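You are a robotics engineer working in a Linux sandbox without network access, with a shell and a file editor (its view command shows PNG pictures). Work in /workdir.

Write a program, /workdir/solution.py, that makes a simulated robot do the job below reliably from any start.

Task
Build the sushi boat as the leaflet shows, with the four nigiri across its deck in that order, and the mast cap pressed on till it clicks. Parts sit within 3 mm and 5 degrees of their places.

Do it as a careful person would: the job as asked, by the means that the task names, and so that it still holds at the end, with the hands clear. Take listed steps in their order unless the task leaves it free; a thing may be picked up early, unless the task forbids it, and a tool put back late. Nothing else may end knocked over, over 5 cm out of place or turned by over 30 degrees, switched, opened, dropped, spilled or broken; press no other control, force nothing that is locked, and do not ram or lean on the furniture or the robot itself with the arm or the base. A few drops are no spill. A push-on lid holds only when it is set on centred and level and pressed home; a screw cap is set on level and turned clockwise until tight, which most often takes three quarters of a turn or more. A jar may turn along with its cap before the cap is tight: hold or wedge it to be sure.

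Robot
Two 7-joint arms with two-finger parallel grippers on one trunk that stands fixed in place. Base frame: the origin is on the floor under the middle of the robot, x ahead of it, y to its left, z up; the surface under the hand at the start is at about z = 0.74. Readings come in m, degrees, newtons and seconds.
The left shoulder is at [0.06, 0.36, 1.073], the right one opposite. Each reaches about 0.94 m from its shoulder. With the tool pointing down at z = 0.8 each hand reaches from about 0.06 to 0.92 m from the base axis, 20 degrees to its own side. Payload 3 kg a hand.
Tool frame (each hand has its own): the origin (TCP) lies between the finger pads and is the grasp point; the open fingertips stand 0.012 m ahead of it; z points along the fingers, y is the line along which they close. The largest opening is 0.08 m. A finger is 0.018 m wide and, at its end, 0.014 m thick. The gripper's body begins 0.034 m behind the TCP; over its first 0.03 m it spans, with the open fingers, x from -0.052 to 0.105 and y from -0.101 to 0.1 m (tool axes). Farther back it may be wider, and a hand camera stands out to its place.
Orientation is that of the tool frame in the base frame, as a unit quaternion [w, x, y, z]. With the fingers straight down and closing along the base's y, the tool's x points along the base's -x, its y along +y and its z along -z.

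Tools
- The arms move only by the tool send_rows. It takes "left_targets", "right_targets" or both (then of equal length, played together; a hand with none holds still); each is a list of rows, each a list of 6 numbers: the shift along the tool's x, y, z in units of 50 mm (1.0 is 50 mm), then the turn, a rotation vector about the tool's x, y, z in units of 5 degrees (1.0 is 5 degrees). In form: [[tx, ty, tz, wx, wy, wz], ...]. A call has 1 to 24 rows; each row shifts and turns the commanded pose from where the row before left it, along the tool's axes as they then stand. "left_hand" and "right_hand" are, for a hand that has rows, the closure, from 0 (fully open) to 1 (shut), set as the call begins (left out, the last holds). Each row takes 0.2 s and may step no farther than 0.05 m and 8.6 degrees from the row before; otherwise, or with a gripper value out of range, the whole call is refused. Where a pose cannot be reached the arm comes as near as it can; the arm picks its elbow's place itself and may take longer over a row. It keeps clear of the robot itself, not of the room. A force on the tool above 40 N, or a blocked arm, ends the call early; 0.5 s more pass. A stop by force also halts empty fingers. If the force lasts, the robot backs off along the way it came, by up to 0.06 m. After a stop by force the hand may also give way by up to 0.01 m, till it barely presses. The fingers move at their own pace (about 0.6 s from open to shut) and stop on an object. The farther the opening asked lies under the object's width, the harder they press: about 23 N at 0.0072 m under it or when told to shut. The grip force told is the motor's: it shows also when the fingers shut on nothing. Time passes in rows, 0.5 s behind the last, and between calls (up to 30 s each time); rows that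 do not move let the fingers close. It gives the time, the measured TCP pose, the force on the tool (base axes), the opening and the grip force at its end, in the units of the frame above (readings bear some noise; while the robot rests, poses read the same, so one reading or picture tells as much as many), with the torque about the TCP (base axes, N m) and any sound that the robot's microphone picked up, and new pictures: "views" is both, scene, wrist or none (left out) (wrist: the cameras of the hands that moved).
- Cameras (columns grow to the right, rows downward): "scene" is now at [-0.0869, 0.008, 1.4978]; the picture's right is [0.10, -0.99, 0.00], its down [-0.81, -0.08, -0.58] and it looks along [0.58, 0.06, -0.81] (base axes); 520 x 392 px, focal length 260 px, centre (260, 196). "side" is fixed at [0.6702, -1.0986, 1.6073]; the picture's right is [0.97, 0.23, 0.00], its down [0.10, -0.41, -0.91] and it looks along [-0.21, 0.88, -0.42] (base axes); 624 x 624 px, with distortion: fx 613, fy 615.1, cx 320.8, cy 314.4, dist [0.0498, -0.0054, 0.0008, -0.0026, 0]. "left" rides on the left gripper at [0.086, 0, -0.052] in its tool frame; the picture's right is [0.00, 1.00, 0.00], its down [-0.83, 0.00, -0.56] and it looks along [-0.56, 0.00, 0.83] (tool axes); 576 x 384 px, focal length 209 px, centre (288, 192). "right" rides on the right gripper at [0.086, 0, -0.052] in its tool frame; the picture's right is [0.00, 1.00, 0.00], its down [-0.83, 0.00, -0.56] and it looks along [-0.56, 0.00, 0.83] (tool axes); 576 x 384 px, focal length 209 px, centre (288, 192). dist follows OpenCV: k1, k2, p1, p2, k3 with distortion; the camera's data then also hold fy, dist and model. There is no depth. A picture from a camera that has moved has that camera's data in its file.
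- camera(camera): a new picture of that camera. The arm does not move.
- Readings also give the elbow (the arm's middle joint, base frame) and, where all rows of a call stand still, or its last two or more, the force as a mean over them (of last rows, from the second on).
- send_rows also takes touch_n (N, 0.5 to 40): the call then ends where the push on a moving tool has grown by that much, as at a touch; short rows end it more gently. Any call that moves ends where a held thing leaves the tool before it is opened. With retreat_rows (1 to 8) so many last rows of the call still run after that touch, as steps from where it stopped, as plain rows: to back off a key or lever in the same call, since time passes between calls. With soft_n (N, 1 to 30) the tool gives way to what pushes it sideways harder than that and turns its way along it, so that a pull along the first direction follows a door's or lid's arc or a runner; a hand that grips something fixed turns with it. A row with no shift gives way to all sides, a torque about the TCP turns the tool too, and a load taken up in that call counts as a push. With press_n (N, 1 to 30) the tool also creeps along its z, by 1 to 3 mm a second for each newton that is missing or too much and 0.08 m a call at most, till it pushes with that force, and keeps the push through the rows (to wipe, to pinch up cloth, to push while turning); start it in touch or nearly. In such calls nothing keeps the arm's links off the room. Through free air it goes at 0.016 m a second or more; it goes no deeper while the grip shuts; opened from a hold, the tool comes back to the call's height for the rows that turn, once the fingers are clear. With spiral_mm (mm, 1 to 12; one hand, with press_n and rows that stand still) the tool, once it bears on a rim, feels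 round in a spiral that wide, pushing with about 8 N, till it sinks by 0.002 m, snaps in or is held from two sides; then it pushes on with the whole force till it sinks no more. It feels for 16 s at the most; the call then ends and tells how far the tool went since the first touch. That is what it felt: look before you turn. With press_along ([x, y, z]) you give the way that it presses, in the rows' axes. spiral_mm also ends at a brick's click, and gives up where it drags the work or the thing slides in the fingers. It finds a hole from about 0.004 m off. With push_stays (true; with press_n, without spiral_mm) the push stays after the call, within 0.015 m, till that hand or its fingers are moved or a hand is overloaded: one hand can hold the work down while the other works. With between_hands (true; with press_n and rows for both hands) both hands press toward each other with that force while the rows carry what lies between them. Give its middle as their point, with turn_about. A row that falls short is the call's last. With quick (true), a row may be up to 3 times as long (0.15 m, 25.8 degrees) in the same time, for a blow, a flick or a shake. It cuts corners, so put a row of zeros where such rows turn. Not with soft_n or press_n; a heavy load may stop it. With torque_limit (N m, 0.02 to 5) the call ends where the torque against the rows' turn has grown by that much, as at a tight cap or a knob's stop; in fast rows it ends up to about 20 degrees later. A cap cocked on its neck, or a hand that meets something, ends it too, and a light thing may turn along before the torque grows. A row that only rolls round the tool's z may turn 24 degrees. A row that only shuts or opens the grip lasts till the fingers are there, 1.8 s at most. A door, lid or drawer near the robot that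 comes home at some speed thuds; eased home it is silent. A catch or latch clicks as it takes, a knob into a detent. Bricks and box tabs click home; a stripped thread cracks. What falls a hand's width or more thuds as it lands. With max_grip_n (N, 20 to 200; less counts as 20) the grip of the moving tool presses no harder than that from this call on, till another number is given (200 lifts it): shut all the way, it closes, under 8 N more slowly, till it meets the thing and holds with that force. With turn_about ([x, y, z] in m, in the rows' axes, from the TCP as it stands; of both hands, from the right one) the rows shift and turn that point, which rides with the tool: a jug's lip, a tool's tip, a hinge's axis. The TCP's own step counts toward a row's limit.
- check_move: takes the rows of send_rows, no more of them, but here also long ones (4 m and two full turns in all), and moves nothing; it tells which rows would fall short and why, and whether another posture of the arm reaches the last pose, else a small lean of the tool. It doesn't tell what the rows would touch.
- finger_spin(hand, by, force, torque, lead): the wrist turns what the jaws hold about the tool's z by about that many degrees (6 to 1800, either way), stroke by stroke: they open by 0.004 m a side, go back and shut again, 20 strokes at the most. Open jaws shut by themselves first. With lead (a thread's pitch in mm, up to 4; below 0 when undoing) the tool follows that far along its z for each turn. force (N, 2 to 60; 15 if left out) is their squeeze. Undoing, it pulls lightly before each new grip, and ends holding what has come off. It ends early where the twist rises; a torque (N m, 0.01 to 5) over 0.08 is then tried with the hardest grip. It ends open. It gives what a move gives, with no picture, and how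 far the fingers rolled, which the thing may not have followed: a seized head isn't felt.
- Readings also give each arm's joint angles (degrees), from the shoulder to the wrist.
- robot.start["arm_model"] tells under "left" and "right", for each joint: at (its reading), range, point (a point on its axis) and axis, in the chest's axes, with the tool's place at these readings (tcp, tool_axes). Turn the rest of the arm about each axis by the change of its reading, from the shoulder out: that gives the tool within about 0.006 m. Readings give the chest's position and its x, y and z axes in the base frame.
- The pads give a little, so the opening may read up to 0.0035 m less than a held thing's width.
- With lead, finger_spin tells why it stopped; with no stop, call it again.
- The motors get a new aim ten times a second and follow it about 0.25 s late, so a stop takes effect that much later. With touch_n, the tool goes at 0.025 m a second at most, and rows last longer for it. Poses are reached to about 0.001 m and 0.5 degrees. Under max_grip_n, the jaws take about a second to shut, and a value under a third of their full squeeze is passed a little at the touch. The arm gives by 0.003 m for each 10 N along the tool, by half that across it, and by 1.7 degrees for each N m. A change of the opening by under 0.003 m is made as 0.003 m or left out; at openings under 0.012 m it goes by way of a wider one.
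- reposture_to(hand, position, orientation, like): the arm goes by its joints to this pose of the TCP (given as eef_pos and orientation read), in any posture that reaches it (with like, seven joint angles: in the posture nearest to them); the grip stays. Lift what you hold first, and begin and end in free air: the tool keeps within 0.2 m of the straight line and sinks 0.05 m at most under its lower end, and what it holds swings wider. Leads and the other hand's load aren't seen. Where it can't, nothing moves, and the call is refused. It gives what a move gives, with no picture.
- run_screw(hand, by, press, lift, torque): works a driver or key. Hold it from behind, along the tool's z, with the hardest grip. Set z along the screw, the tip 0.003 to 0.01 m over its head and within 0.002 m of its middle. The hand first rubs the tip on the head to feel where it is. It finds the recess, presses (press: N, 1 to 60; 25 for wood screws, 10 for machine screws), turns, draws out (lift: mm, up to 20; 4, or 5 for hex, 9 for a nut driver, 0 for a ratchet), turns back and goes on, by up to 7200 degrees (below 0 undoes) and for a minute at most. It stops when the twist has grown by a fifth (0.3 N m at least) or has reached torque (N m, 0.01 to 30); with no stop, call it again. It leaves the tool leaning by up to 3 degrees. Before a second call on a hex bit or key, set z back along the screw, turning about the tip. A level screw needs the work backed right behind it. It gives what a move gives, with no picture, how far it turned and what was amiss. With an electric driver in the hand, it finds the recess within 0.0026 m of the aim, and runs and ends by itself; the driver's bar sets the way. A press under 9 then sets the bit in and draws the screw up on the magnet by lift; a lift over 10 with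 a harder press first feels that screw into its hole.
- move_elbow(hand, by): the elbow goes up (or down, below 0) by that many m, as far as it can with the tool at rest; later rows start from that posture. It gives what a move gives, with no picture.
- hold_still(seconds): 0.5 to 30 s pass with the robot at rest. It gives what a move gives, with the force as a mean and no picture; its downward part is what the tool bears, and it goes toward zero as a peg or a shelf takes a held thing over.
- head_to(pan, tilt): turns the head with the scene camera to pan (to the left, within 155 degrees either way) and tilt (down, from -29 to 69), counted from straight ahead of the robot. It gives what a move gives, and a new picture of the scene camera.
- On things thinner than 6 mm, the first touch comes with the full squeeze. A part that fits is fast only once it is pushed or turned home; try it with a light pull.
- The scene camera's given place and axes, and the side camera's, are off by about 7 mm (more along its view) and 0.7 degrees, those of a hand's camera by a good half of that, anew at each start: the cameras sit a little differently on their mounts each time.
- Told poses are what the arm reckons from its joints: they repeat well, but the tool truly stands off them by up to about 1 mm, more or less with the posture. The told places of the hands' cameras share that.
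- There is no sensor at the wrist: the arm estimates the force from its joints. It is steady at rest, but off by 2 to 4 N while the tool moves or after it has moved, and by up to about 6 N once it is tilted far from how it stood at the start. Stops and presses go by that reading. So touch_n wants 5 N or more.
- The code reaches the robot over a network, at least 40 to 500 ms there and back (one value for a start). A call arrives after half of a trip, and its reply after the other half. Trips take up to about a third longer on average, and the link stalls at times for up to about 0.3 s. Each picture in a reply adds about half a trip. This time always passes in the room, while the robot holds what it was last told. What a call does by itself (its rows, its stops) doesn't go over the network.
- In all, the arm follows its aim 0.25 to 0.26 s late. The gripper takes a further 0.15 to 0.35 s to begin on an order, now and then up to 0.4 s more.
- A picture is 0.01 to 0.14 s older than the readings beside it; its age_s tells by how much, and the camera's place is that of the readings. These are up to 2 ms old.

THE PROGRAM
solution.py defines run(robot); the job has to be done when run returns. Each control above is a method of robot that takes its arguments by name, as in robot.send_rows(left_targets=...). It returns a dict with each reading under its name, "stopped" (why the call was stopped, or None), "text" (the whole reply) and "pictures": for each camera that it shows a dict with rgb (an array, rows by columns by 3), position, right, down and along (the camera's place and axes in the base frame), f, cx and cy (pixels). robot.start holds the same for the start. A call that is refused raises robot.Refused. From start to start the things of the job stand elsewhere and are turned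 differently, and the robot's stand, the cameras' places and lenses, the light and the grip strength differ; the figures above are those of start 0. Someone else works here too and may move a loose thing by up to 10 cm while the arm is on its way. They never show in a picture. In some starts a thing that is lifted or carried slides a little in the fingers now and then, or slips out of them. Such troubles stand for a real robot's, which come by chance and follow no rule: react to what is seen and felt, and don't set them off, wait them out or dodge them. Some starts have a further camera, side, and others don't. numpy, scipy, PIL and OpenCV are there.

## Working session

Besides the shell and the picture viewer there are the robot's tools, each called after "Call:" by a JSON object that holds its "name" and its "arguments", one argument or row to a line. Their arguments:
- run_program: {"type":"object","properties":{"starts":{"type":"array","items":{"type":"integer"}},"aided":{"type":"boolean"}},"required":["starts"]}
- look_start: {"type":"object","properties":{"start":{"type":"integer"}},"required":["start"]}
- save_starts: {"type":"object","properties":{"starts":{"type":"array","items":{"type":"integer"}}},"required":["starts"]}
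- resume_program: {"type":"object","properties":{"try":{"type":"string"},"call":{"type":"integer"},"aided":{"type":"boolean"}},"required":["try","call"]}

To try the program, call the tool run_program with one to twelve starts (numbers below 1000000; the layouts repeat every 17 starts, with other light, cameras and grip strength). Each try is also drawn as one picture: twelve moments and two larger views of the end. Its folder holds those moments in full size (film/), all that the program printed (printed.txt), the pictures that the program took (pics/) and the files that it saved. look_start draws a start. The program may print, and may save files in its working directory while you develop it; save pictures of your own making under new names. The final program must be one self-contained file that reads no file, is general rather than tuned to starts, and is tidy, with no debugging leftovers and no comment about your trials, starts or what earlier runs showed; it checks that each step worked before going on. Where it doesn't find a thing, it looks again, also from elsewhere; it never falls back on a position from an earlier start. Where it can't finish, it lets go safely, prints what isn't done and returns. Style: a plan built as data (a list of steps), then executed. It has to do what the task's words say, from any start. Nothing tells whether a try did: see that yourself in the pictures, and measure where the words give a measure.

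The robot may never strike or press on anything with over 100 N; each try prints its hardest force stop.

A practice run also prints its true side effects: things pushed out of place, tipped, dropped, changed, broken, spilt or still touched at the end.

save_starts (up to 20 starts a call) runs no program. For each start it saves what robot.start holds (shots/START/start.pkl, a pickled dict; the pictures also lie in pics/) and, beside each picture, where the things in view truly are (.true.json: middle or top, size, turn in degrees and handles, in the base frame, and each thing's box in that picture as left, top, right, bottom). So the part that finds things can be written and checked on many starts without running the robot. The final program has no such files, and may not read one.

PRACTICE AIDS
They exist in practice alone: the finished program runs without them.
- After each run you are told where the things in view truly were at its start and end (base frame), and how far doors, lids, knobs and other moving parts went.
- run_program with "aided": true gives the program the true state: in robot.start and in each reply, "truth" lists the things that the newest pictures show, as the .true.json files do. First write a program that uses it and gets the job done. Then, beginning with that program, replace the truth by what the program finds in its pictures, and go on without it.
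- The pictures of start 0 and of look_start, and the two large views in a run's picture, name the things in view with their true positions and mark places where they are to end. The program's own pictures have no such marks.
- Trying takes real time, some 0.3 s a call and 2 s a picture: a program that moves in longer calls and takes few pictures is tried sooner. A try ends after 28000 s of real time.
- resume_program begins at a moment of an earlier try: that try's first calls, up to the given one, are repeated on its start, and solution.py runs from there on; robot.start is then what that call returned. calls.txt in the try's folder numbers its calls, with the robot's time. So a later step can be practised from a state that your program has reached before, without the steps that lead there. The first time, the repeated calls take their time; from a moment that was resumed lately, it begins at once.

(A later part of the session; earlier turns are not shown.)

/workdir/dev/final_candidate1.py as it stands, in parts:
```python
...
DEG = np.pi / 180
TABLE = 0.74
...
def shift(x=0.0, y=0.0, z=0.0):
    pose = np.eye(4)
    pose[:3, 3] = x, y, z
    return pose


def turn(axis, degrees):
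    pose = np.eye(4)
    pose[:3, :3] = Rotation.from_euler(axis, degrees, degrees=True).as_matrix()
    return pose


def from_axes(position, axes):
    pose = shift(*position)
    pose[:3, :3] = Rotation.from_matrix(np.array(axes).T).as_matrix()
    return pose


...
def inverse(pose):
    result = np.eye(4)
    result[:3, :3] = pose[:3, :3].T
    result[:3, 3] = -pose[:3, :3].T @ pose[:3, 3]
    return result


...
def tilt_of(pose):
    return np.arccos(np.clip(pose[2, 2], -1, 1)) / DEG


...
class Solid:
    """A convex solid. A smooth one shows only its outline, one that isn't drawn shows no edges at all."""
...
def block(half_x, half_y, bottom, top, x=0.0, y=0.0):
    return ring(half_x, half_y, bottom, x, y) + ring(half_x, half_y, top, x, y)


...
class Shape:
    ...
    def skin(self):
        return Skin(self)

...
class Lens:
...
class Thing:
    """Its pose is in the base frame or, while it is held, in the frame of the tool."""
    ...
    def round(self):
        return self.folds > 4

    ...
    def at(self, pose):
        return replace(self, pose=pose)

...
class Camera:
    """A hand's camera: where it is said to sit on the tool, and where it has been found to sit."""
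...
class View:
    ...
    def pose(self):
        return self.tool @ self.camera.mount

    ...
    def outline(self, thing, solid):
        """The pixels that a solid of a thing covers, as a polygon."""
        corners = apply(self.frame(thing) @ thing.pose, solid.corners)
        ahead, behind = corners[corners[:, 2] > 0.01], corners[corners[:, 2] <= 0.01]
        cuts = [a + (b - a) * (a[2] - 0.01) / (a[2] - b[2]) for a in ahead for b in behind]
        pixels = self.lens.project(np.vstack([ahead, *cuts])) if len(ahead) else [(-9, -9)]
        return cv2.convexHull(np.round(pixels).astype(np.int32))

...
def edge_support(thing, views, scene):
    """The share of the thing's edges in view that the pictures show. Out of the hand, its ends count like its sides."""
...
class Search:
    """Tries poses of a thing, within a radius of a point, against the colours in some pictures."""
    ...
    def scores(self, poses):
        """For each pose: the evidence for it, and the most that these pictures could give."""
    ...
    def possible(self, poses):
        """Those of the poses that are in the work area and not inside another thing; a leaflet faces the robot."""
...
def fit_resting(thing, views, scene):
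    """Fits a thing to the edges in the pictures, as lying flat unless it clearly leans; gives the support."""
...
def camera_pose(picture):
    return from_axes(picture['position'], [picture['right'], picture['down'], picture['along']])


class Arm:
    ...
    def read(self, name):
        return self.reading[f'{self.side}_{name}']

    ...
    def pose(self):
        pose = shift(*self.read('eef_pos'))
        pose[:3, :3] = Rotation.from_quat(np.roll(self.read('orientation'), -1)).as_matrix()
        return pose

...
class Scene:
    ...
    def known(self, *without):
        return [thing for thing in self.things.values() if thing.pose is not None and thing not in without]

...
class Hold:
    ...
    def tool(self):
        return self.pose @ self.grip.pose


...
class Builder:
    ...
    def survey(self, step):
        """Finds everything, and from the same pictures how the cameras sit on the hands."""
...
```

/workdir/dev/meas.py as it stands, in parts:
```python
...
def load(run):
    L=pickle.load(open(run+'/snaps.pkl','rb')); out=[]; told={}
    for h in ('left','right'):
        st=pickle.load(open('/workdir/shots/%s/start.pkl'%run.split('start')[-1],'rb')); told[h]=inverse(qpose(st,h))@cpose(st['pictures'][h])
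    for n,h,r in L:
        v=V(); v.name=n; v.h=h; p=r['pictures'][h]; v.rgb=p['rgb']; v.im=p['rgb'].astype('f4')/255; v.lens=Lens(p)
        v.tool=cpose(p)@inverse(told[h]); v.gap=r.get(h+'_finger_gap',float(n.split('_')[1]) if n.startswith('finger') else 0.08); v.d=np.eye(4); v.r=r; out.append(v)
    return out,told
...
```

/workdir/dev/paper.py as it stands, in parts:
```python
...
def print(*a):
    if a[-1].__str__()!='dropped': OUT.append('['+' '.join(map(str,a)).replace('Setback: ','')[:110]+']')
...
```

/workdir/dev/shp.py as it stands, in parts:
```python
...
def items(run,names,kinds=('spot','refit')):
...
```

```bash
cd /workdir; ls runs/047_start170 runs/047_start170/pics | head -70 | tr '\n' ' '; echo; grep -n "left the tool" runs/047_start173/calls.txt | cut -c1-250; head -c 1500 runs/047_start173/calls.txt; ls runs/047_start173/pics | wc -l; df -h /workdir | tail -1
```

```text
runs/047_start170: calls.txt film film.png pics printed.txt solution.py  runs/047_start170/pics: 000_left.json 000_left.png 000_right.json 000_right.png 000_scene.json 000_scene.png 000_side.json 000_side.png 006_left.json 006_left.png 010_left.json 010_left.png 014_left.json 014_left.png 018_left.json 018_left.png 022_left.json 022_left.png 026_left.json 026_left.png 033_right.json 033_right.png 037_right.json 037_right.png 041_right.json 041_right.png 045_right.json 045_right.png 049_right.json 049_right.png 053_right.json 053_right.png 059_left.json 059_left.png 063_left.json 063_left.png 067_left.json 067_left.png 071_left.json 071_left.png 075_left.json 075_left.png 078_left.json 078_left.png 084_right.json 084_right.png 088_right.json 088_right.png 091_right.json 091_right.png 095_right.json 095_right.png 099_right.json 099_right.png 102_right.json 102_right.png 108_left.json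 108_left.png 111_left.json 111_left.png 115_left.json 
1 2.5 s reposture_to
2 3.8 s send_rows
3 5.5 s send_rows
4 6.4 s send_rows
5 9.6 s reposture_to
6 10.9 s send_rows
7 11.8 s send_rows
8 15.0 s reposture_to
9 16.4 s send_rows
10 17.3 s send_rows
11 20.0 s reposture_to
12 22.1 s send_rows
13 23.1 s send_rows
14 28.2 s reposture_to
15 29.5 s send_rows
16 30.4 s send_rows
17 32.9 s reposture_to
18 34.2 s send_rows
19 35.2 s send_rows
20 39.1 s reposture_to
21 40.4 s send_rows
22 42.9 s reposture_to
23 44.2 s send_rows
24 45.1 s send_rows
25 49.0 s reposture_to
26 50.4 s send_rows
27 51.3 s send_rows
28 54.4 s reposture_to
29 55.7 s send_rows
30 56.7 s send_rows
31 58.7 s reposture_to
32 60.0 s send_rows
33 60.9 s send_rows
34 66.0 s reposture_to
35 67.4 s send_rows
36 68.3 s send_rows
37 70.8 s reposture_to
38 72.2 s send_rows
39 73.1 s send_rows
40 104.7 s send_rows
41 108.7 s reposture_to
42 110.0 s send_rows
43 112.3 s reposture_to
44 114.6 s reposture_to
45 115.9 s send_rows
46 116.8 s send_rows
47 118.6 s send_rows
48 119.5 s send_rows
49 121.3 s send_rows
50 122.2 s send_rows
51 126.2 s send_rows
52 128.7 s send_rows
53 130.2 s send_rows
54 131.8 s send_rows
55 132.7 s send_rows
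56 134.9 s send_rows
57 136.9 s send_rows
58 137.8 s send_rows
59 140.0 s send_rows
60 140.9 s send_rows
61 142.8 s send_rows
62 144.2 s reposture_to
63 145.5 s send_rows
64 146.4 s send_rows
65 148.2 s send_rows
66 149.1 s send_rows
67 151.0 s send_rows
68 151.9 s send_rows
69 153.9 s send_rows
70 154.8 s send_rows
71 157.1 s send_rows
72 158.6 s 1066
/dev/vda        252G  8.0G   74G  10% /
```

View /workdir/runs/047_start170/film.png

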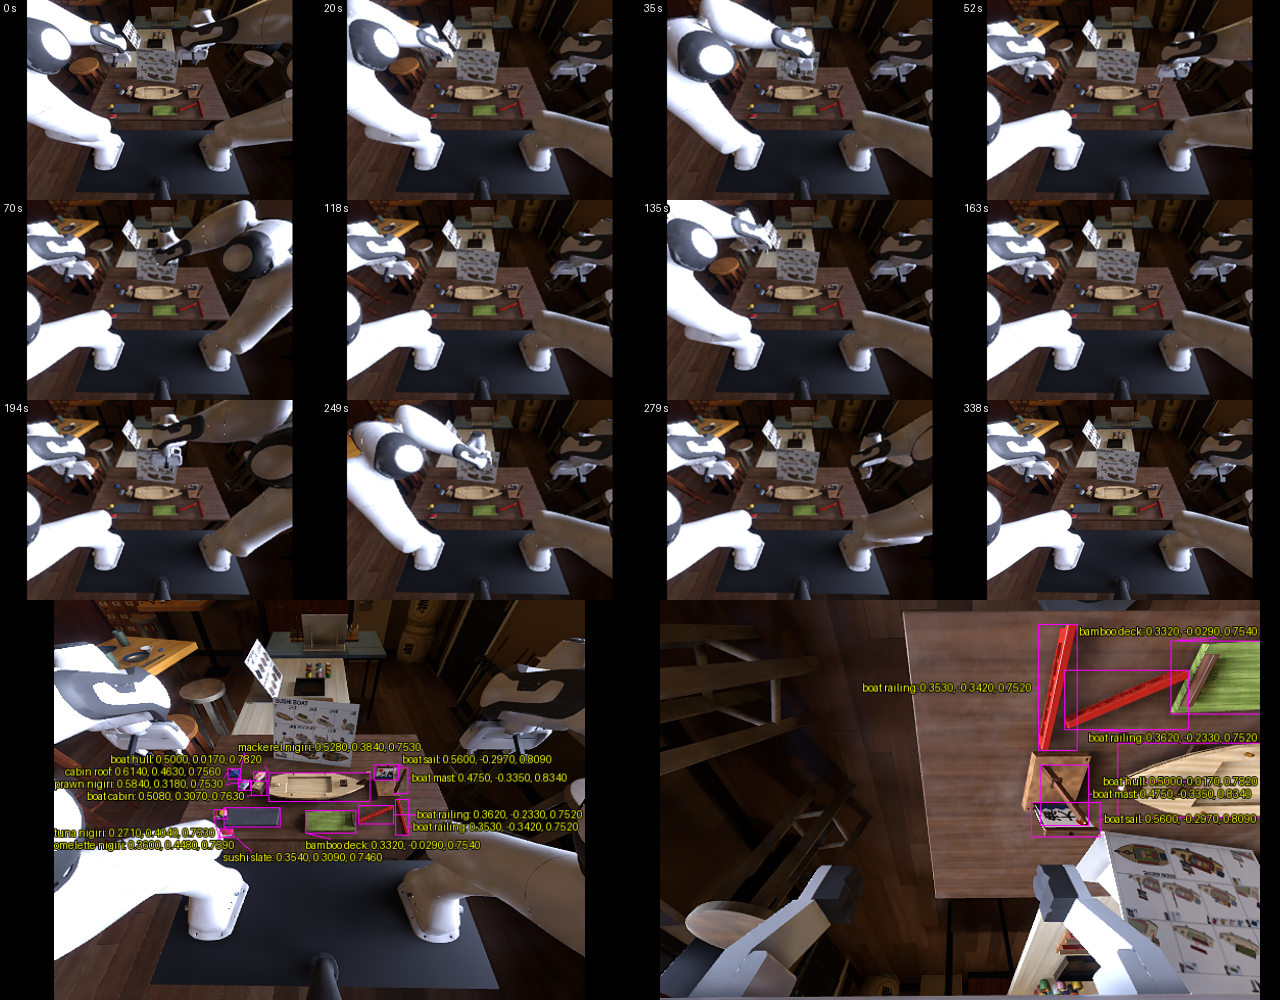

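```bash
cd /workdir && cat dev/lib.py | cut -c1-220; cat runs/047_start170/pics/006_left.json; cat dev/all9.sh; ls dev
```

```text
"""dev helpers: load the sources and the survey data"""
import sys,pickle,time,glob,os
FILES=sorted(glob.glob('/workdir/src/*.py'))
for f in FILES: exec(compile(open(f).read(),f,'exec'))
np.set_printoptions(precision=2,suppress=True,linewidth=200)
STARTS=sorted(int(os.path.basename(f)[1:-4]) for f in glob.glob('/workdir/data/s*.pkl'))
def qpose(r,h):
    q=r[h+'_orientation']; T=shift(*r[h+'_eef_pos']); T[:3,:3]=Rotation.from_quat([q[1],q[2],q[3],q[0]]).as_matrix(); return T
def load_survey(s):
    D=pickle.load(open(f'/workdir/data/s{s}.pkl','rb')); st=D['start']
    cams={h:Camera(Lens(st['pictures'][h]),inverse(qpose(st,h))@camera_pose(st['pictures'][h])) for h in ('left','right')}
    views=[View(cams[h],p['rgb'],camera_pose(p)@inverse(cams[h].nominal),o) for h,p,o in D['log']]
    return D,cams,views
def draw(views,things,out,cols=3,scale=1.0,scene=None,focus=None,size=(300,300)):
    ims=[]
    for i,v in enumerate(views):
        im=cv2.resize((255*(v.rgb[...,::-1]/255.)**0.8).astype('u1'),None,fx=scale,fy=scale,interpolation=cv2.INTER_CUBIC)
        n=0
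        for t in things:
            ix=v.edges_of(t,scene if scene is not None else things)
            if len(ix)<4: continue
            px=v.lens.project(apply(v.frame(t)@t.pose,t.shape.edges.points[ix])); w=Trace(t,v,ix).match(3)[1]
            if t is focus: n=len(ix)
            for p,ww in zip(px,w): cv2.circle(im,tuple(np.round(((p+.5)*scale-.5)*8).astype(int)),5,(0,255,0) if ww>0.08 else (255,0,255),-1,cv2.LINE_AA,3)
        if focus is not None:
            if not n: continue
            c=v.lens.project(apply(v.frame(focus),focus.middle))*scale; im=cv2.getRectSubPix(im,size,(round(c[0])+.5,round(c[1])+.5))
        im=np.ascontiguousarray(im[::-1,::-1]); cv2.putText(im,str(i),(5,20),0,0.6,(0,255,255),2); ims.append(im)
    while len(ims)%cols: ims.append(ims[0]*0)
    im=np.vstack([np.hstack(ims[i:i+cols]) for i in range(0,len(ims),cols)])
    if out: cv2.imwrite(out,im)
    return im
{"position": [0.3561, 0.33, 1.078], "right": [-0.0019, 1.0, -0.0034], "down": [0.9382, 0.003, 0.3462], "along": [0.3462, -0.0026, -0.9382], "f": 208.9, "cx": 288.0, "cy": 192.0, "age_s": 0.119}export OMP_NUM_THREADS=1 OPENBLAS_NUM_THREADS=1; (python dev/t9.py 41_68 41_100 41_101 41_102 41_103 41_104 37_64 > /tmp/a.txt &  python dev/t9.py 41_105 41_106 41_107 41_108 41_109 41_110 37_57 > /tmp/b.txt; wait); cat /tmp/a.txt /tmp/b.txt | cut -c1-250
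all6.sh
all8.sh
all9.sh
allp.sh
build.sh
cal.py
drop.py
e1.py
e2.py
e3.py
e4.py
e5.py
e6.py
e7.py
e8.py
e9.py
edit.py
final_candidate1.py
g1.py
g2.py
hull_fit.pkl
lib.py
log.py
m_hull.py
m_mast.py
m_nig.py
m_parts.py
maps.py
meas.py
mend.py
mont.py
ms.py
ms2.py
ms3.py
ms4.py
ortho.py
p1.py
p2.py
pal.py
paper.py
plot.py
probe1.py
probe2.py
q1.py
q10.py
q11.py
q12.py
q13.py
q14.py
q15.py
q16.py
q17.py
q18.py
q19.py
q2.py
q20.py
q21.py
q22.py
q23.py
q24.py
q25.py
q26.py
q3.py
q30.py
q31.py
q32.py
q33.py
q34.py
q35.py
q36.py
q4.py
q5.py
q6.py
q7.py
q8.py
q9.py
r1.py
res.py
rm.py
rv.py
rz.py
sharp.py
sheet.py
shp.py
sl.py
so.py
src_old
sum.sh
sv.py
t1.py
t2.py
t3.py
t4.py
t5.py
t6.py
t7.py
t8.py
t9.py
top.py
truthfit.py
ts.py
unused.py
why.py
x1.py
xlib.py
xlib2.py
z.py
```

```bash
cd /workdir && export OMP_NUM_THREADS=1 OPENBLAS_NUM_THREADS=1; cat dev/t9.py | cut -c1-260; cat > dev/pv.py <<'E'
"""views from the pics folder of a run of the final build"""
exec(open('/workdir/dev/lib.py').read()); DBG=[]
import json,types
def pics(run):
    out=[]
    for f in sorted(glob.glob('/workdir/runs/%s/pics/*.json'%run),key=lambda f:int(os.path.basename(f).split('_')[0])):
        n,h=os.path.basename(f)[:-5].split('_')[:2]
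        if h in('left','right'): out.append((int(n),h,f))
    return out
NOM=from_axes((0.086,0,-0.052),[(0,1,0),(-0.829,0,-0.559),(-0.559,0,0.829)])
CAMS={h:Camera(Lens(dict(f=208.9,cx=288,cy=192,rgb=np.zeros((384,576,3)))),NOM) for h in('left','right')}
def view_of(p,opening=0.08):
    n,h,f=p; d=json.load(open(f)); rgb=np.ascontiguousarray(cv2.imread(f[:-4]+'png')[...,::-1])
    return View(CAMS[h],rgb,camera_pose(d)@inverse(NOM),opening)
E
cat > dev/q37.py <<'E'
exec(open('/workdir/dev/pv.py').read())
P=pics('047_start170'); print([(n,h[0]) for n,h,f in P]); V=[view_of(p) for p in P]
b=Builder.__new__(Builder); b.scene=Scene(); it=iter(V[:2]); b.arms=[types.SimpleNamespace(camera=CAMS[h],take_picture=lambda:next(it)) for h in('left','right')]
chunks=[V[2:14],V[14:26],V[26:]]
b.look_everywhere=lambda *a:chunks.pop(0)
J=Search.judge
def judge(s,p):
    r=J(s,p)
    if s.thing.name=='sail':
        t=s.thing.at(r[0]); (a,),(m,)=s.scores(r[0][None]); print('   sail',t.middle,'yaw %.0f tot %.2f most %.2f sup %.2f poss %d merit %.3f'%(np.arctan2(r[0][1,0],r[0][0,0])/DEG,a,m,edge_support(t,s.views,s.scene),len(s.possible(r[0][None])),r[1]))
    return r
Search.judge=judge
sp=b.spot
def spot(t,v,*a):
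    r=sp(t,v,*a); print(t.name,len(v),r,(t.middle*1000).round() if r else '', '%.2f'%edge_support(t,v,b.scene.known()) if r else '')
    if t.name=='sail': pickle.dump(({n:x.pose for n,x in b.scene.things.items()},{h:c.mount for h,c in CAMS.items()}),open('/tmp/s170.pkl','wb')); raise SystemExit
    return r
b.spot=spot
b.survey(None)
E
timeout 550 python dev/q37.py | cut -c1-250
```

```text
"""the survey again, from the pictures of recorded runs"""
exec(open('/workdir/dev/rv.py').read().split("if __name__")[0])
import time, types
TN = {'hull': 'boat hull', 'deck': 'bamboo deck', 'cabin': 'boat cabin', 'roof': 'cabin roof', 'railing': 'boat railing', 'other railing': 'boat railing',
      'mast': 'boat mast', 'sail': 'boat sail', 'cap': 'mast cap', 'slate': 'sushi slate', 'leaflet':'sushi boat leaflet', **{n: n + ' nigiri' for n in NIGIRI}}
for n in sys.argv[1:]:
    R=load_run(n); first=R['rec'][0]['views']; V=[R['view'](k) for k in first]; t0=time.time()
    cams=list({v.camera:0 for v in V})
    for c in cams: c.mount=c.nominal
    b=Builder.__new__(Builder); b.scene=Scene(); more=[V[2:]]
    b.arms=[types.SimpleNamespace(camera=v.camera,take_picture=lambda v=v:v) for v in V[:2]]
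    b.look_everywhere=lambda *a:more.pop() if more else []
    T={}
    for k in first:
        for t in R['views'][k]['truth'] or []: T[t['name'],tuple(np.round(t['centre'],2)) if 'rail' in t['name'] else 0]=t
    out=n; info={}; spot=b.spot
    def sp(thing,*a):
        DBG.clear(); r=spot(thing,*a); d=[x for x in DBG if x[1] is thing.pose]
        if d: info[thing.name]=(d[0][2]/d[0][3],d[0][4])
        return r
    b.spot=sp
    try: b.survey(None)
    except Setback as e: out+=' !!'+str(e)
    for name,th in b.scene.things.items():
        c=[t for t in T.values() if t['name']==TN.get(name)]
        if th.pose is None or not c: continue
        t=min(c,key=lambda t:np.linalg.norm(th.middle-t['centre'])); d=np.linalg.norm((th.middle-t['centre'])[:2])/MM
        ra,su=info.get(name,(1,1))
        if d>(3 if name!='leaflet' else 7): out+=' %s %.0f%s'%(name,d,'!!'*int(d>8))
        if ra<0.45 or su<th.sharpness+0.1: out+=' (%s %.2f/%.2f)'%(name,ra,su)
    print(out,'%.0fs'%(time.time()-t0),flush=True)
import resource; print('peak MB', resource.getrusage(resource.RUSAGE_SELF).ru_maxrss//1024)
[(0, 'l'), (0, 'r'), (6, 'l'), (10, 'l'), (14, 'l'), (18, 'l'), (22, 'l'), (26, 'l'), (33, 'r'), (37, 'r'), (41, 'r'), (45, 'r'), (49, 'r'), (53, 'r'), (59, 'l'), (63, 'l'), (67, 'l'), (71, 'l'), (75, 'l'), (78, 'l'), (84, 'r'), (88, 'r'), (91, 'r'),
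hull 14 True [496.  10. 783.] 0.44
leaflet 14 True [787.  42. 875.] 0.74
slate 14 True [354. 309. 746.] 0.70
deck 14 True [332. -30. 754.] 0.60
railing 14 True [ 352. -343.  752.] 0.64
other railing 14 True [ 362. -234.  753.] 0.63
roof 14 True [614. 462. 756.] 0.58
cabin 14 True [507. 306. 763.] 0.67
tuna 14 True [270. 403. 754.] 0.53
omelette 14 True [359. 446. 760.] 0.65
prawn 14 True [583. 316. 754.] 0.61
mackerel 14 True [528. 383. 753.] 0.69
   sail [0.21 0.1  0.81] yaw 89 tot 0.34 most 0.91 sup 0.09 poss 0 merit 0.000
   sail [0.21 0.12 0.81] yaw 91 tot 0.36 most 0.99 sup 0.08 poss 0 merit 0.000
   sail [0.24 0.15 0.81] yaw 90 tot 0.52 most 1.55 sup 0.09 poss 1 merit 0.000
   sail [0.21 0.19 0.81] yaw 89 tot 0.17 most 1.11 sup 0.09 poss 0 merit 0.000
   sail [0.21 0.14 0.81] yaw 90 tot 0.39 most 0.99 sup 0.08 poss 0 merit 0.000
   sail [0.21 0.23 0.81] yaw 90 tot 0.21 most 1.23 sup 0.06 poss 0 merit 0.000
   sail [0.28 0.08 0.81] yaw 80 tot -0.10 most 1.33 sup 0.11 poss 1 merit 0.000
   sail [ 0.25 -0.17  0.81] yaw 90 tot 0.11 most 1.23 sup 0.11 poss 1 merit 0.000
   sail [0.21 0.12 0.81] yaw 93 tot 0.37 most 0.99 sup 0.08 poss 0 merit 0.000
   sail [0.21 0.1  0.81] yaw 90 tot 0.35 most 0.93 sup 0.09 poss 0 merit 0.000
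   sail [0.24 0.16 0.81] yaw 90 tot 0.58 most 1.55 sup 0.08 poss 1 merit 0.000
   sail [0.21 0.09 0.81] yaw 91 tot 0.44 most 0.88 sup 0.07 poss 0 merit 0.000
   sail [0.24 0.21 0.81] yaw 90 tot 0.44 most 1.43 sup 0.07 poss 1 merit 0.000
   sail [0.21 0.14 0.81] yaw 95 tot 0.38 most 1.00 sup 0.09 poss 0 merit 0.000
   sail [0.21 0.19 0.81] yaw 89 tot 0.18 most 1.11 sup 0.09 poss 0 merit 0.000
   sail [0.21 0.07 0.81] yaw 84 tot 0.38 most 0.81 sup 0.08 poss 0 merit 0.000
   sail [0.24 0.23 0.81] yaw 90 tot 0.44 most 1.39 sup 0.07 poss 1 merit 0.000
   sail [0.24 0.25 0.81] yaw 90 tot 0.40 most 1.29 sup 0.06 poss 1 merit 0.000
   sail [0.21 0.19 0.81] yaw 89 tot 0.24 most 1.14 sup 0.08 poss 0 merit 0.000
   sail [0.25 0.03 0.81] yaw 90 tot 0.29 most 1.21 sup 0.08 poss 1 merit 0.000
   sail [ 0.25 -0.17  0.81] yaw 92 tot 0.16 most 1.22 sup 0.06 poss 1 merit 0.000
   sail [0.24 0.29 0.81] yaw 90 tot 0.28 most 1.12 sup 0.06 poss 1 merit 0.000
   sail [ 0.25 -0.16  0.81] yaw 90 tot 0.10 most 1.28 sup 0.11 poss 1 merit 0.000
   sail [ 0.25 -0.01  0.81] yaw 92 tot 0.22 most 1.26 sup 0.03 poss 1 merit 0.000
   sail [ 0.25 -0.2   0.81] yaw 91 tot 0.05 most 1.12 sup 0.09 poss 1 merit 0.000
   sail [ 0.25 -0.05  0.81] yaw 90 tot 0.19 most 1.29 sup 0.06 poss 1 merit 0.000
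   sail [ 0.25 -0.04  0.81] yaw 88 tot 0.41 most 1.21 sup 0.04 poss 1 merit 0.000
   sail [0.25 0.36 0.81] yaw 88 tot 0.15 most 1.17 sup 0.13 poss 1 merit 0.000
   sail [ 0.21 -0.06  0.81] yaw 90 tot 0.38 most 0.64 sup 0.14 poss 0 merit 0.000
   sail [ 0.24 -0.14  0.81] yaw 90 tot 0.26 most 1.23 sup 0.06 poss 1 merit 0.000
   sail [0.25 0.38 0.81] yaw 85 tot 0.03 most 1.17 sup 0.12 poss 1 merit 0.000
   sail [0.24 0.34 0.81] yaw 90 tot 0.21 most 1.16 sup 0.08 poss 1 merit 0.000
sail 14 False  
```

```bash
cd /workdir && export OMP_NUM_THREADS=1 OPENBLAS_NUM_THREADS=1; cat > dev/q38.py <<'E'
exec(open('/workdir/dev/pv.py').read())
P=pics('047_start170'); V=[view_of(p) for p in P][:14]
poses,mounts=pickle.load(open('/tmp/s170.pkl','rb')); S=Scene()
for n,p in poses.items(): S[n].pose=p
for h in mounts: CAMS[h].mount=mounts[h]
t=S['sail']; s=Search(t,V,S.known(t)); true=shift(0.56,-0.297,0.766)@turn('z',90); t2=t.at(true)
print(fit_resting(t2,V,S.known(t)),t2.middle,s.scores(t2.pose[None]),np.bincount(s.layers),np.unique(t.shape.skin.colours[t.shape.probes]))
ims=[]
for k in (8,9,10,12):
    v=V[k]; m=s.maps[k]; im=v.rgb[...,::-1].copy()
    e=np.dstack([np.clip(m[0],0,1),np.clip(m[1],0,1),np.clip(m[2],0,1)])*255
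    ims.append(np.hstack([im[::-1,::-1],e.astype('u1')[::-1,::-1]]))
cv2.imwrite('v/d.png',cv2.resize(np.vstack(ims),None,fx=.8,fy=.8))
E
python dev/q38.py
```

```text
0.48503124398319214 [ 0.56 -0.3   0.81] (array([0.33]), array([1.48])) [171  69] ['blue' 'red']Traceback (most recent call last):
  File "/workdir/dev/q38.py", line 11, in <module>
    e=np.dstack([np.clip(m[0],0,1),np.clip(m[1],0,1),np.clip(m[2],0,1)])*255
                                                             ~^^^
IndexError: index 2 is out of bounds for axis 0 with size 2
```

View /workdir/v/d.png

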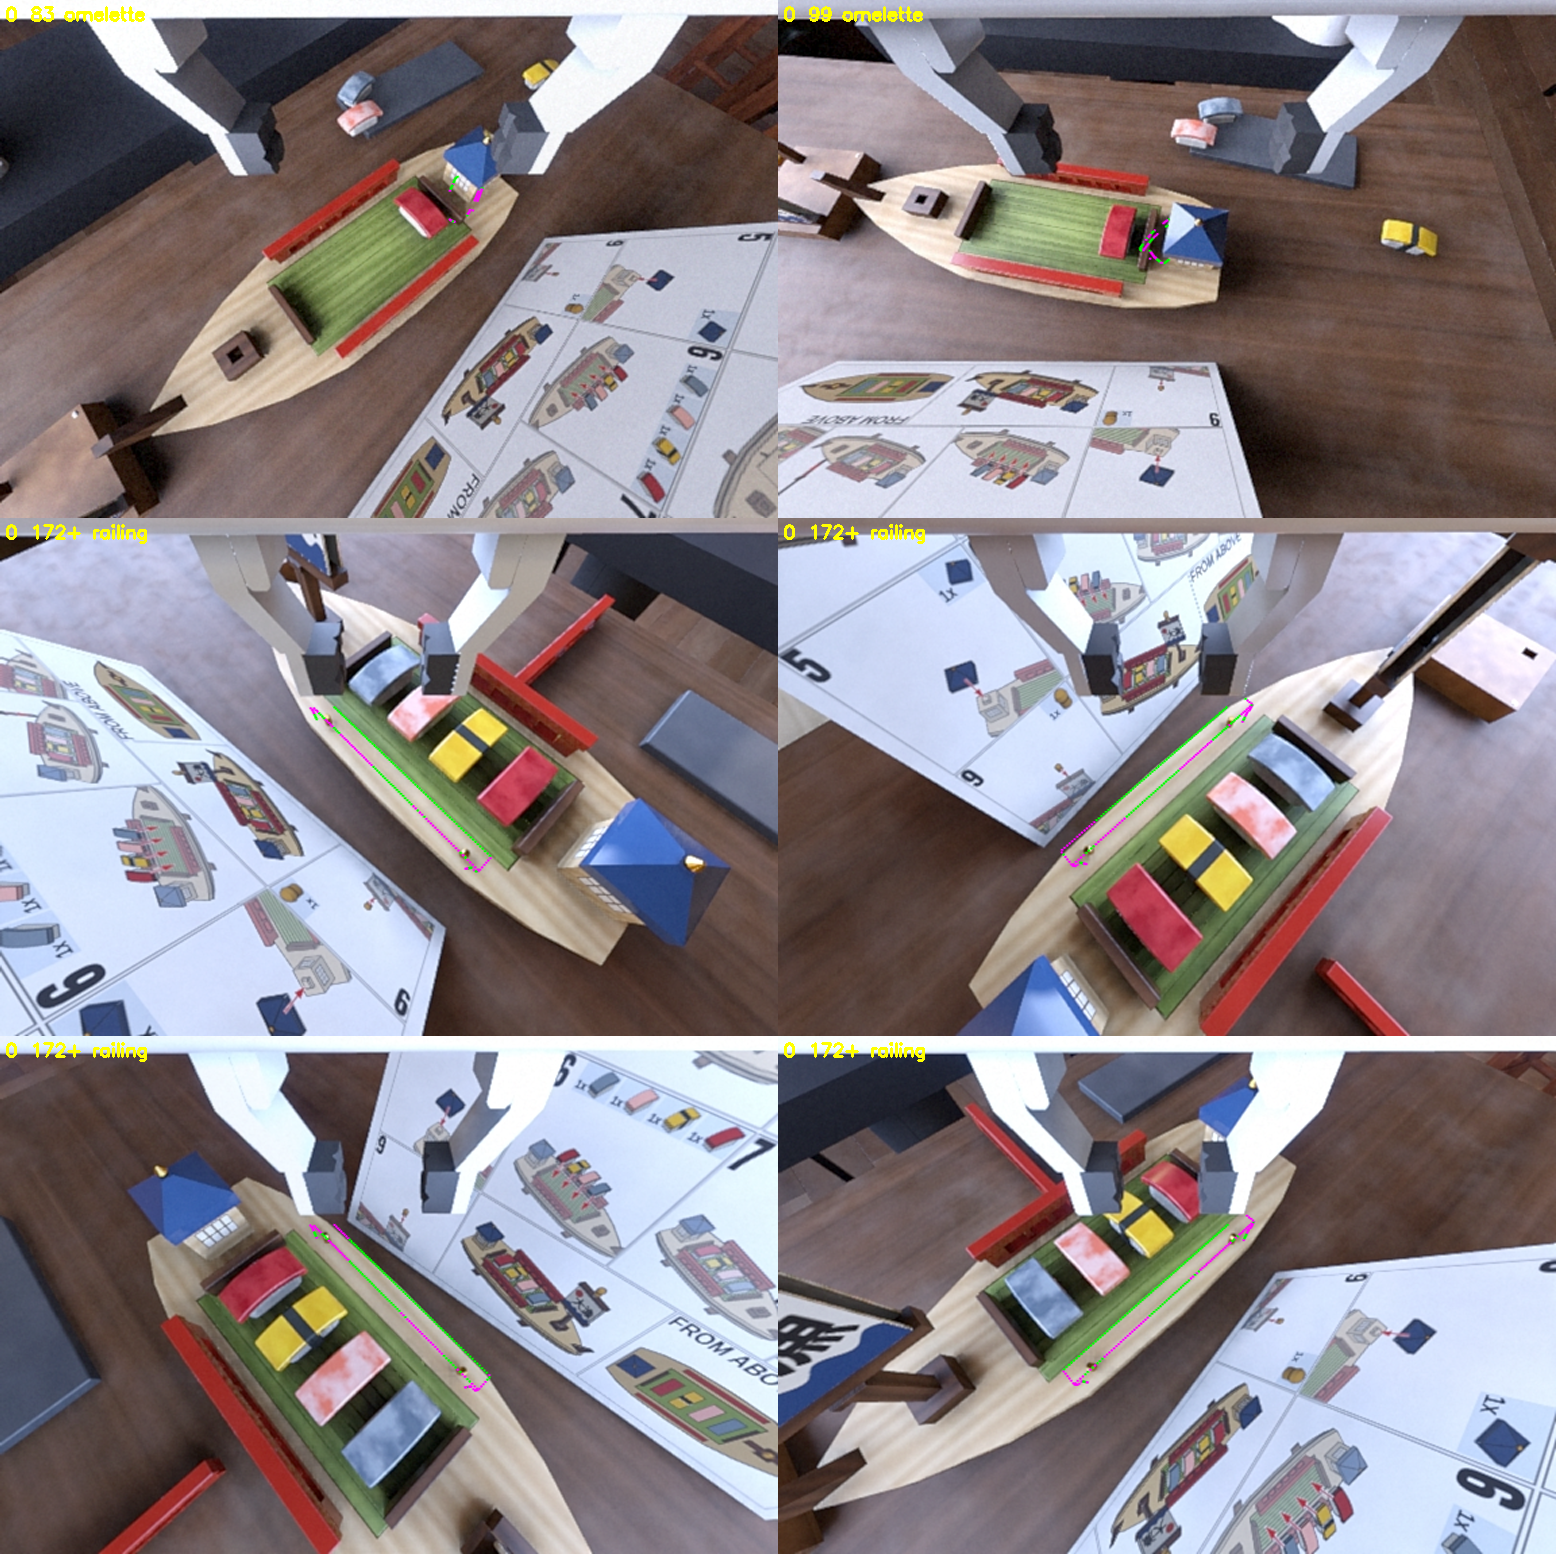

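```bash
cd /workdir && export OMP_NUM_THREADS=1 OPENBLAS_NUM_THREADS=1; sed -i 's/np.clip(m\[1\],0,1),np.clip(m\[2\],0,1)/0.3*np.clip(-m[0],0,1),np.clip(m[1],0,1)/; s/(8,9,10,12)/(8,9,10)/' dev/q38.py; python dev/q38.py; grep -n -B2 -A12 "def probes" src/b_shape.py
```

```text
0.48503124398319214 [ 0.56 -0.3   0.81] (array([0.33]), array([1.48])) [171  69] ['blue' 'red']
140-
141-    @cached_property
142:    def probes(self):
143-        """Indices of a few hundred points of the skin whose colours stand out from the table."""
144-        index = np.flatnonzero(~np.isin(self.skin.colours, ['', 'walnut', 'cloth']))
145-        return np.random.default_rng(0).permutation(index)[:240]
146-
147-    def depth(self, points):
148-        """How far points are outside the shape (a lower bound), negative inside."""
149-        batches = np.array_split(points.reshape(-1, 3), points.size // 12000 + 1)
150-        heights = (batch @ self.planes[:, :3].T + self.planes[:, 3] for batch in batches)
151-        depths = [np.maximum.reduceat(height, self.starts, axis=1).min(axis=1) for height in heights]
152-        return np.concatenate(depths).reshape(points.shape[:-1])
153-
154-    def contains(self, points, margin):
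```

View /workdir/v/d.png

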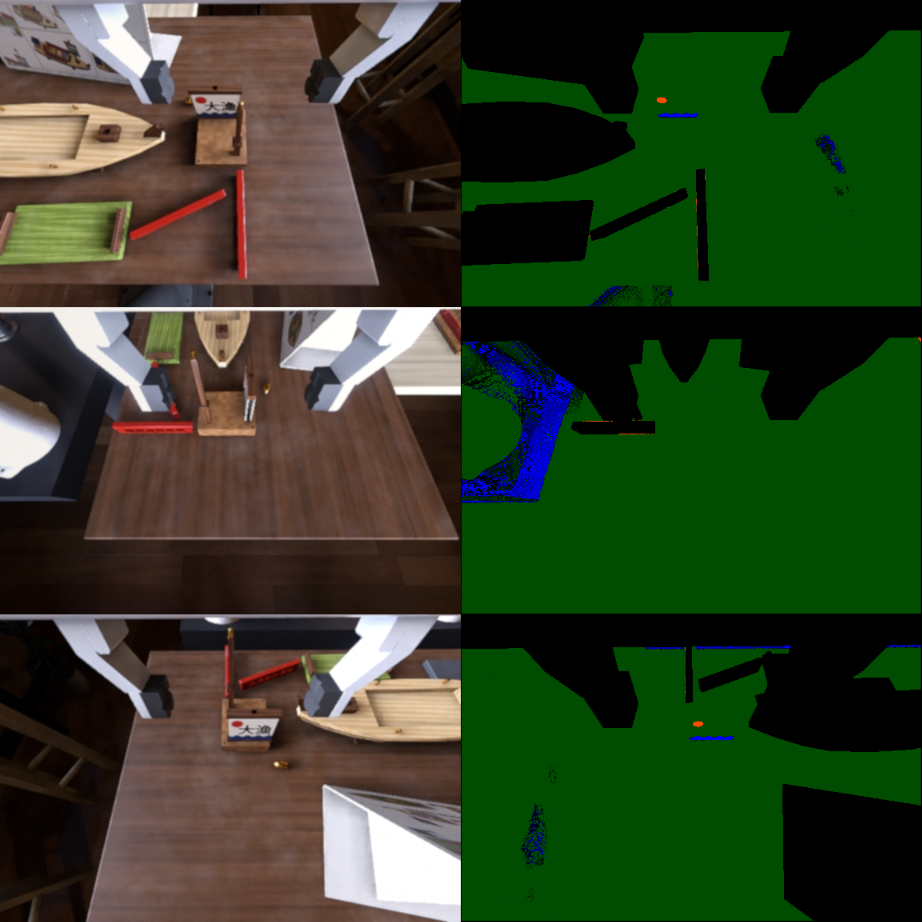

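```bash
cd /workdir && export OMP_NUM_THREADS=1 OPENBLAS_NUM_THREADS=1; cat > dev/q39.py <<'E'
exec(open('/workdir/dev/pv.py').read())
P=pics('047_start173'); T={int(l.split()[0]):l.split()[1] for l in open('runs/047_start173/calls.txt') if l[0].isdigit()}
for p in P:
    if 560<p[0]<760:
        d=json.load(open(p[2])); tool=camera_pose(d)@inverse(NOM); print(p[0],p[1][0],T.get(p[0]),(tool[:3,3]*1000).round().astype(int),'%.0f'%(180-tilt_of(tool)),end=' | ')
E
python dev/q39.py
```

```text
566 r 1026.2 [580 -12 939] 1 | 570 r 1042.4 [ 533  -50 1014] 1 | 572 r 1049.7 [ 529   20 1014] 1 | 574 r 1052.4 [581 -13 994] 1 | 578 r 1068.2 [ 574 -149  919] 0 | 580 r 1078.0 [ 644 -149  919] 0 | 582 r 1080.7 [ 609 -199  899] 0 | 587 r 1091.3 [ 609 -199  869] 0 | 591 r 1097.4 [ 609 -199  849] 0 | 593 r 1100.6 [ 609 -198  897] 0 | 597 r 1110.0 [ 543   35 1088] 0 | 599 r 1113.9 [ 612   39 1088] 0 | 601 r 1117.2 [ 580  -13 1068] 0 | 603 r 1121.3 [ 579  -13 1058] 0 | 607 r 1136.9 [ 579  -13 1051] 0 | 614 r 1150.1 [579 -13 943] 0 | 619 r 1158.5 [ 541   34 1017] 0 | 621 r 1164.3 [ 612   37 1017] 0 | 623 r 1167.3 [579 -14 997] 0 | 627 r 1178.8 [ 722 -223  820] 20 | 629 r 1187.7 [ 655 -202  820] 20 | 631 r 1191.8 [ 705 -160  805] 20 | 636 r 1199.5 [ 702 -224  824] 5 | 638 r 1218.1 [ 647 -181  824] 5 | 640 r 1222.1 [ 705 -163  803] 5 | 643 r 1227.4 [ 704 -162  775] 5 | 646 r 1233.0 [ 704 -162  754] 5 | 648 r 1235.3 [ 705 -162  779] 5 | 652 r 1256.8 [391 -80 779] 5 | 663 r 1274.7 [441 -46 824] 5 | 665 r 1281.4 [ 441 -115  824] 5 | 667 r 1285.0 [391 -81 804] 5 | 670 r 1291.2 [390 -79 775] 5 | 673 r 1295.7 [391 -78 754] 5 | 675 r 1300.1 [391 -79 778] 5 | 678 r 1305.7 [ 429  -47 1027] 18 | 683 r 1312.2 [ 454  -12 1008] 14 | 686 r 1319.9 [ 393  -20 1008] 14 | 689 r 1324.8 [ 401  -81 1008] 14 | 693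 r 1355.2 [ 462  -73 1007] 14 | 696 r 1358.9 [427 -45 895] 13 | 699 r 1371.9 [426 -48 895] 14 | 702 r 1377.3 [428 -49 895] 14 | 705 r 1382.7 [431 -46 895] 14 | 711 l 1405.1 [ 426  330 1014] 14 | 715 l 1411.6 [ 531  473 1014] 14 | 718 l 1417.1 [ 672  327 1015] 14 | 721 l 1422.5 [ 612   17 1015] 14 | 724 l 1437.7 [ 496   21 1014] 14 | 727 l 1443.6 [ 527  196 1014] 14 | 732 r 1453.4 [ 436 -329 1008] 14 | 735 r 1458.5 [ 529 -464 1007] 14 | 738 r 1466.9 [ 663 -330 1008] 14 | 741 r 1471.8 [ 603  -21 1007] 14 | 745 r 1479.3 [ 506  -20 1008] 14 | 748 r 1483.3 [ 530 -207 1008] 14 | 753 r 1493.7 [ 645 -674  850] 5 | 755 r 1497.4 [ 619 -739  850] 5 | 757 r 1500.5 [ 586 -688  831] 5 | 
```

```bash
cd /workdir && sed -n 646,680p runs/047_start173/calls.txt | tr '\n' ';'; cat > dev/mp.py <<'E'
import sys,cv2,glob,numpy as np
run=sys.argv[1]; ims=[]
for n in sys.argv[2:]:
    f=[g for g in glob.glob('/workdir/runs/%s/pics/%03d_*.png'%(run,int(n))) if 'left' in g or 'right' in g][0]
    im=np.ascontiguousarray(cv2.resize(cv2.imread(f),None,fx=.75,fy=.75,interpolation=cv2.INTER_AREA)[::-1,::-1]); cv2.putText(im,n,(5,20),0,.6,(0,255,255),2); ims.append(im)
while len(ims)%3: ims.append(ims[0]*0)
cv2.imwrite('/workdir/v/d.png',np.vstack([np.hstack(ims[i:i+3]) for i in range(0,len(ims),3)]))
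E
python dev/mp.py 047_start173 648 652 673 675 678 683 686 689 693
```

```text
646 1233.0 s reposture_to;647 1234.4 s send_rows;648 1235.3 s send_rows;649 1251.5 s reposture_to;650 1253.5 s reposture_to;651 1254.8 s send_rows;652 1256.8 s reposture_to;653 1258.1 s send_rows;654 1259.0 s send_rows;655 1262.4 s reposture_to;656 1263.8 s send_rows;657 1264.7 s send_rows;658 1268.1 s reposture_to;659 1269.4 s send_rows;660 1270.3 s send_rows;661 1272.4 s reposture_to;662 1273.8 s send_rows;663 1274.7 s send_rows;664 1280.1 s reposture_to;665 1281.4 s send_rows;666 1282.3 s send_rows;667 1285.0 s reposture_to;668 1286.3 s send_rows;669 1287.2 s send_rows;670 1291.2 s reposture_to;671 1292.4 s send_rows;672 1294.4 s reposture_to;673 1295.7 s send_rows;674 1296.6 s send_rows;675 1300.1 s reposture_to;676 1301.5 s send_rows;677 1302.4 s send_rows;678 1305.7 s reposture_to;679 1307.0 s send_rows;680 1307.9 s send_rows;
```

View /workdir/v/d.png

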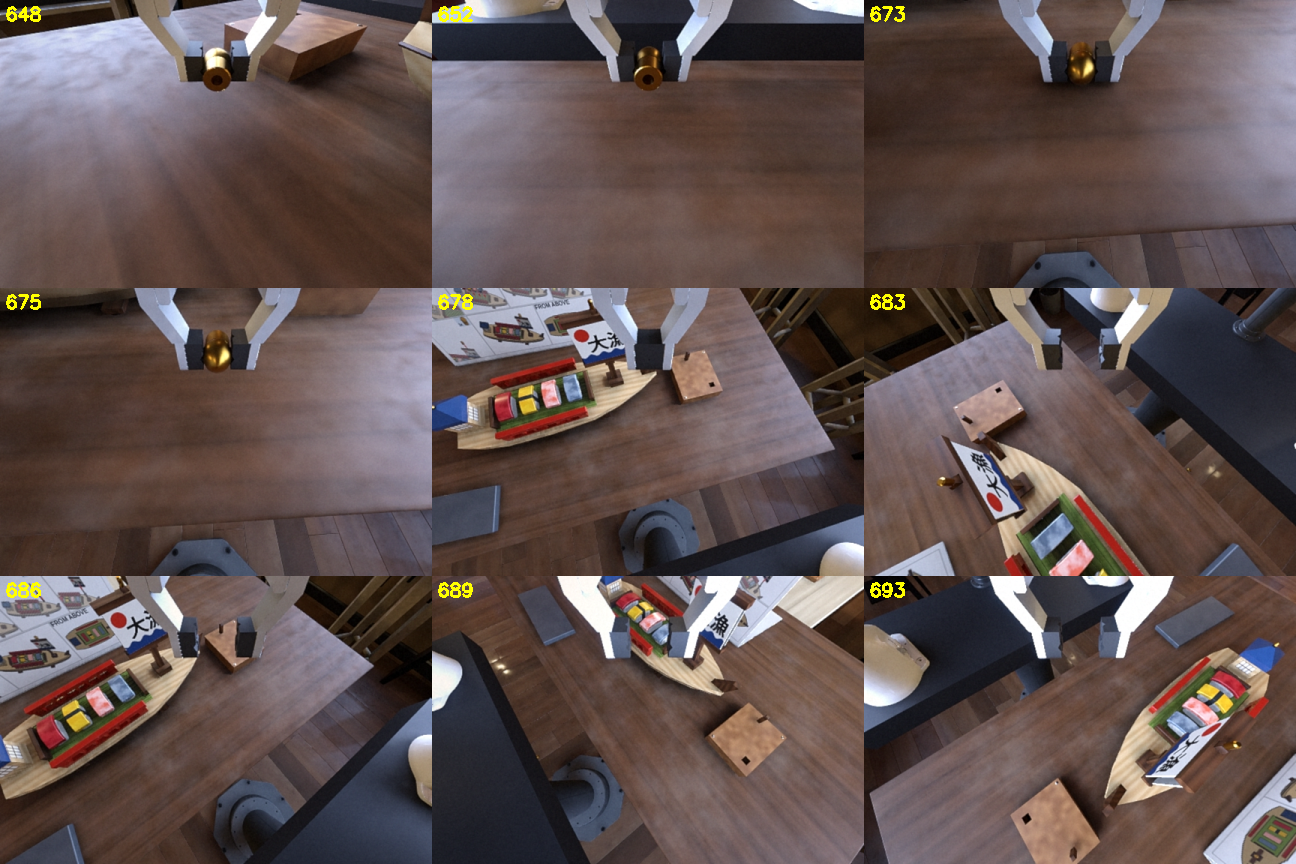

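```bash
cd /workdir && export OMP_NUM_THREADS=1 OPENBLAS_NUM_THREADS=1; cat > dev/q40.py <<'E'
exec(open('/workdir/dev/pv.py').read())
ims=[]
for run,ks in (('047_start170',(9,3)),('047_start175',(9,3)),('047_start172',(9,3))):
    P=pics(run)
    for k in ks:
        v=view_of(P[k]); im=(255*(v.rgb[...,::-1]/255.)**0.55).astype('u1').copy()
        t=Thing('p',Shape([Solid(block(200,560,-40,10,x=0))]),shift(0,0,TABLE))
        cv2.polylines(im,[v.outline(t,t.shape.solids[0])],True,(0,255,0),1)
        ims.append(cv2.resize(im[::-1,::-1],None,fx=.75,fy=.75,interpolation=cv2.INTER_AREA))
cv2.imwrite('v/d.png',np.vstack([np.hstack(ims[0::2]),np.hstack(ims[1::2])]))
E
python dev/q40.py; grep -n -A8 "^def block" src/*.py
```

```text
src/b_shape.py:59:def block(half_x, half_y, bottom, top, x=0.0, y=0.0):
src/b_shape.py-60-    return ring(half_x, half_y, bottom, x, y) + ring(half_x, half_y, top, x, y)
src/b_shape.py-61-
src/b_shape.py-62-
src/b_shape.py-63-def prism(outline, *heights):
src/b_shape.py-64-    return [(x, y, z) for x, y in outline for z in heights]
src/b_shape.py-65-
src/b_shape.py-66-
src/b_shape.py-67-def lathe(profile, x=0.0, y=0.0):
```

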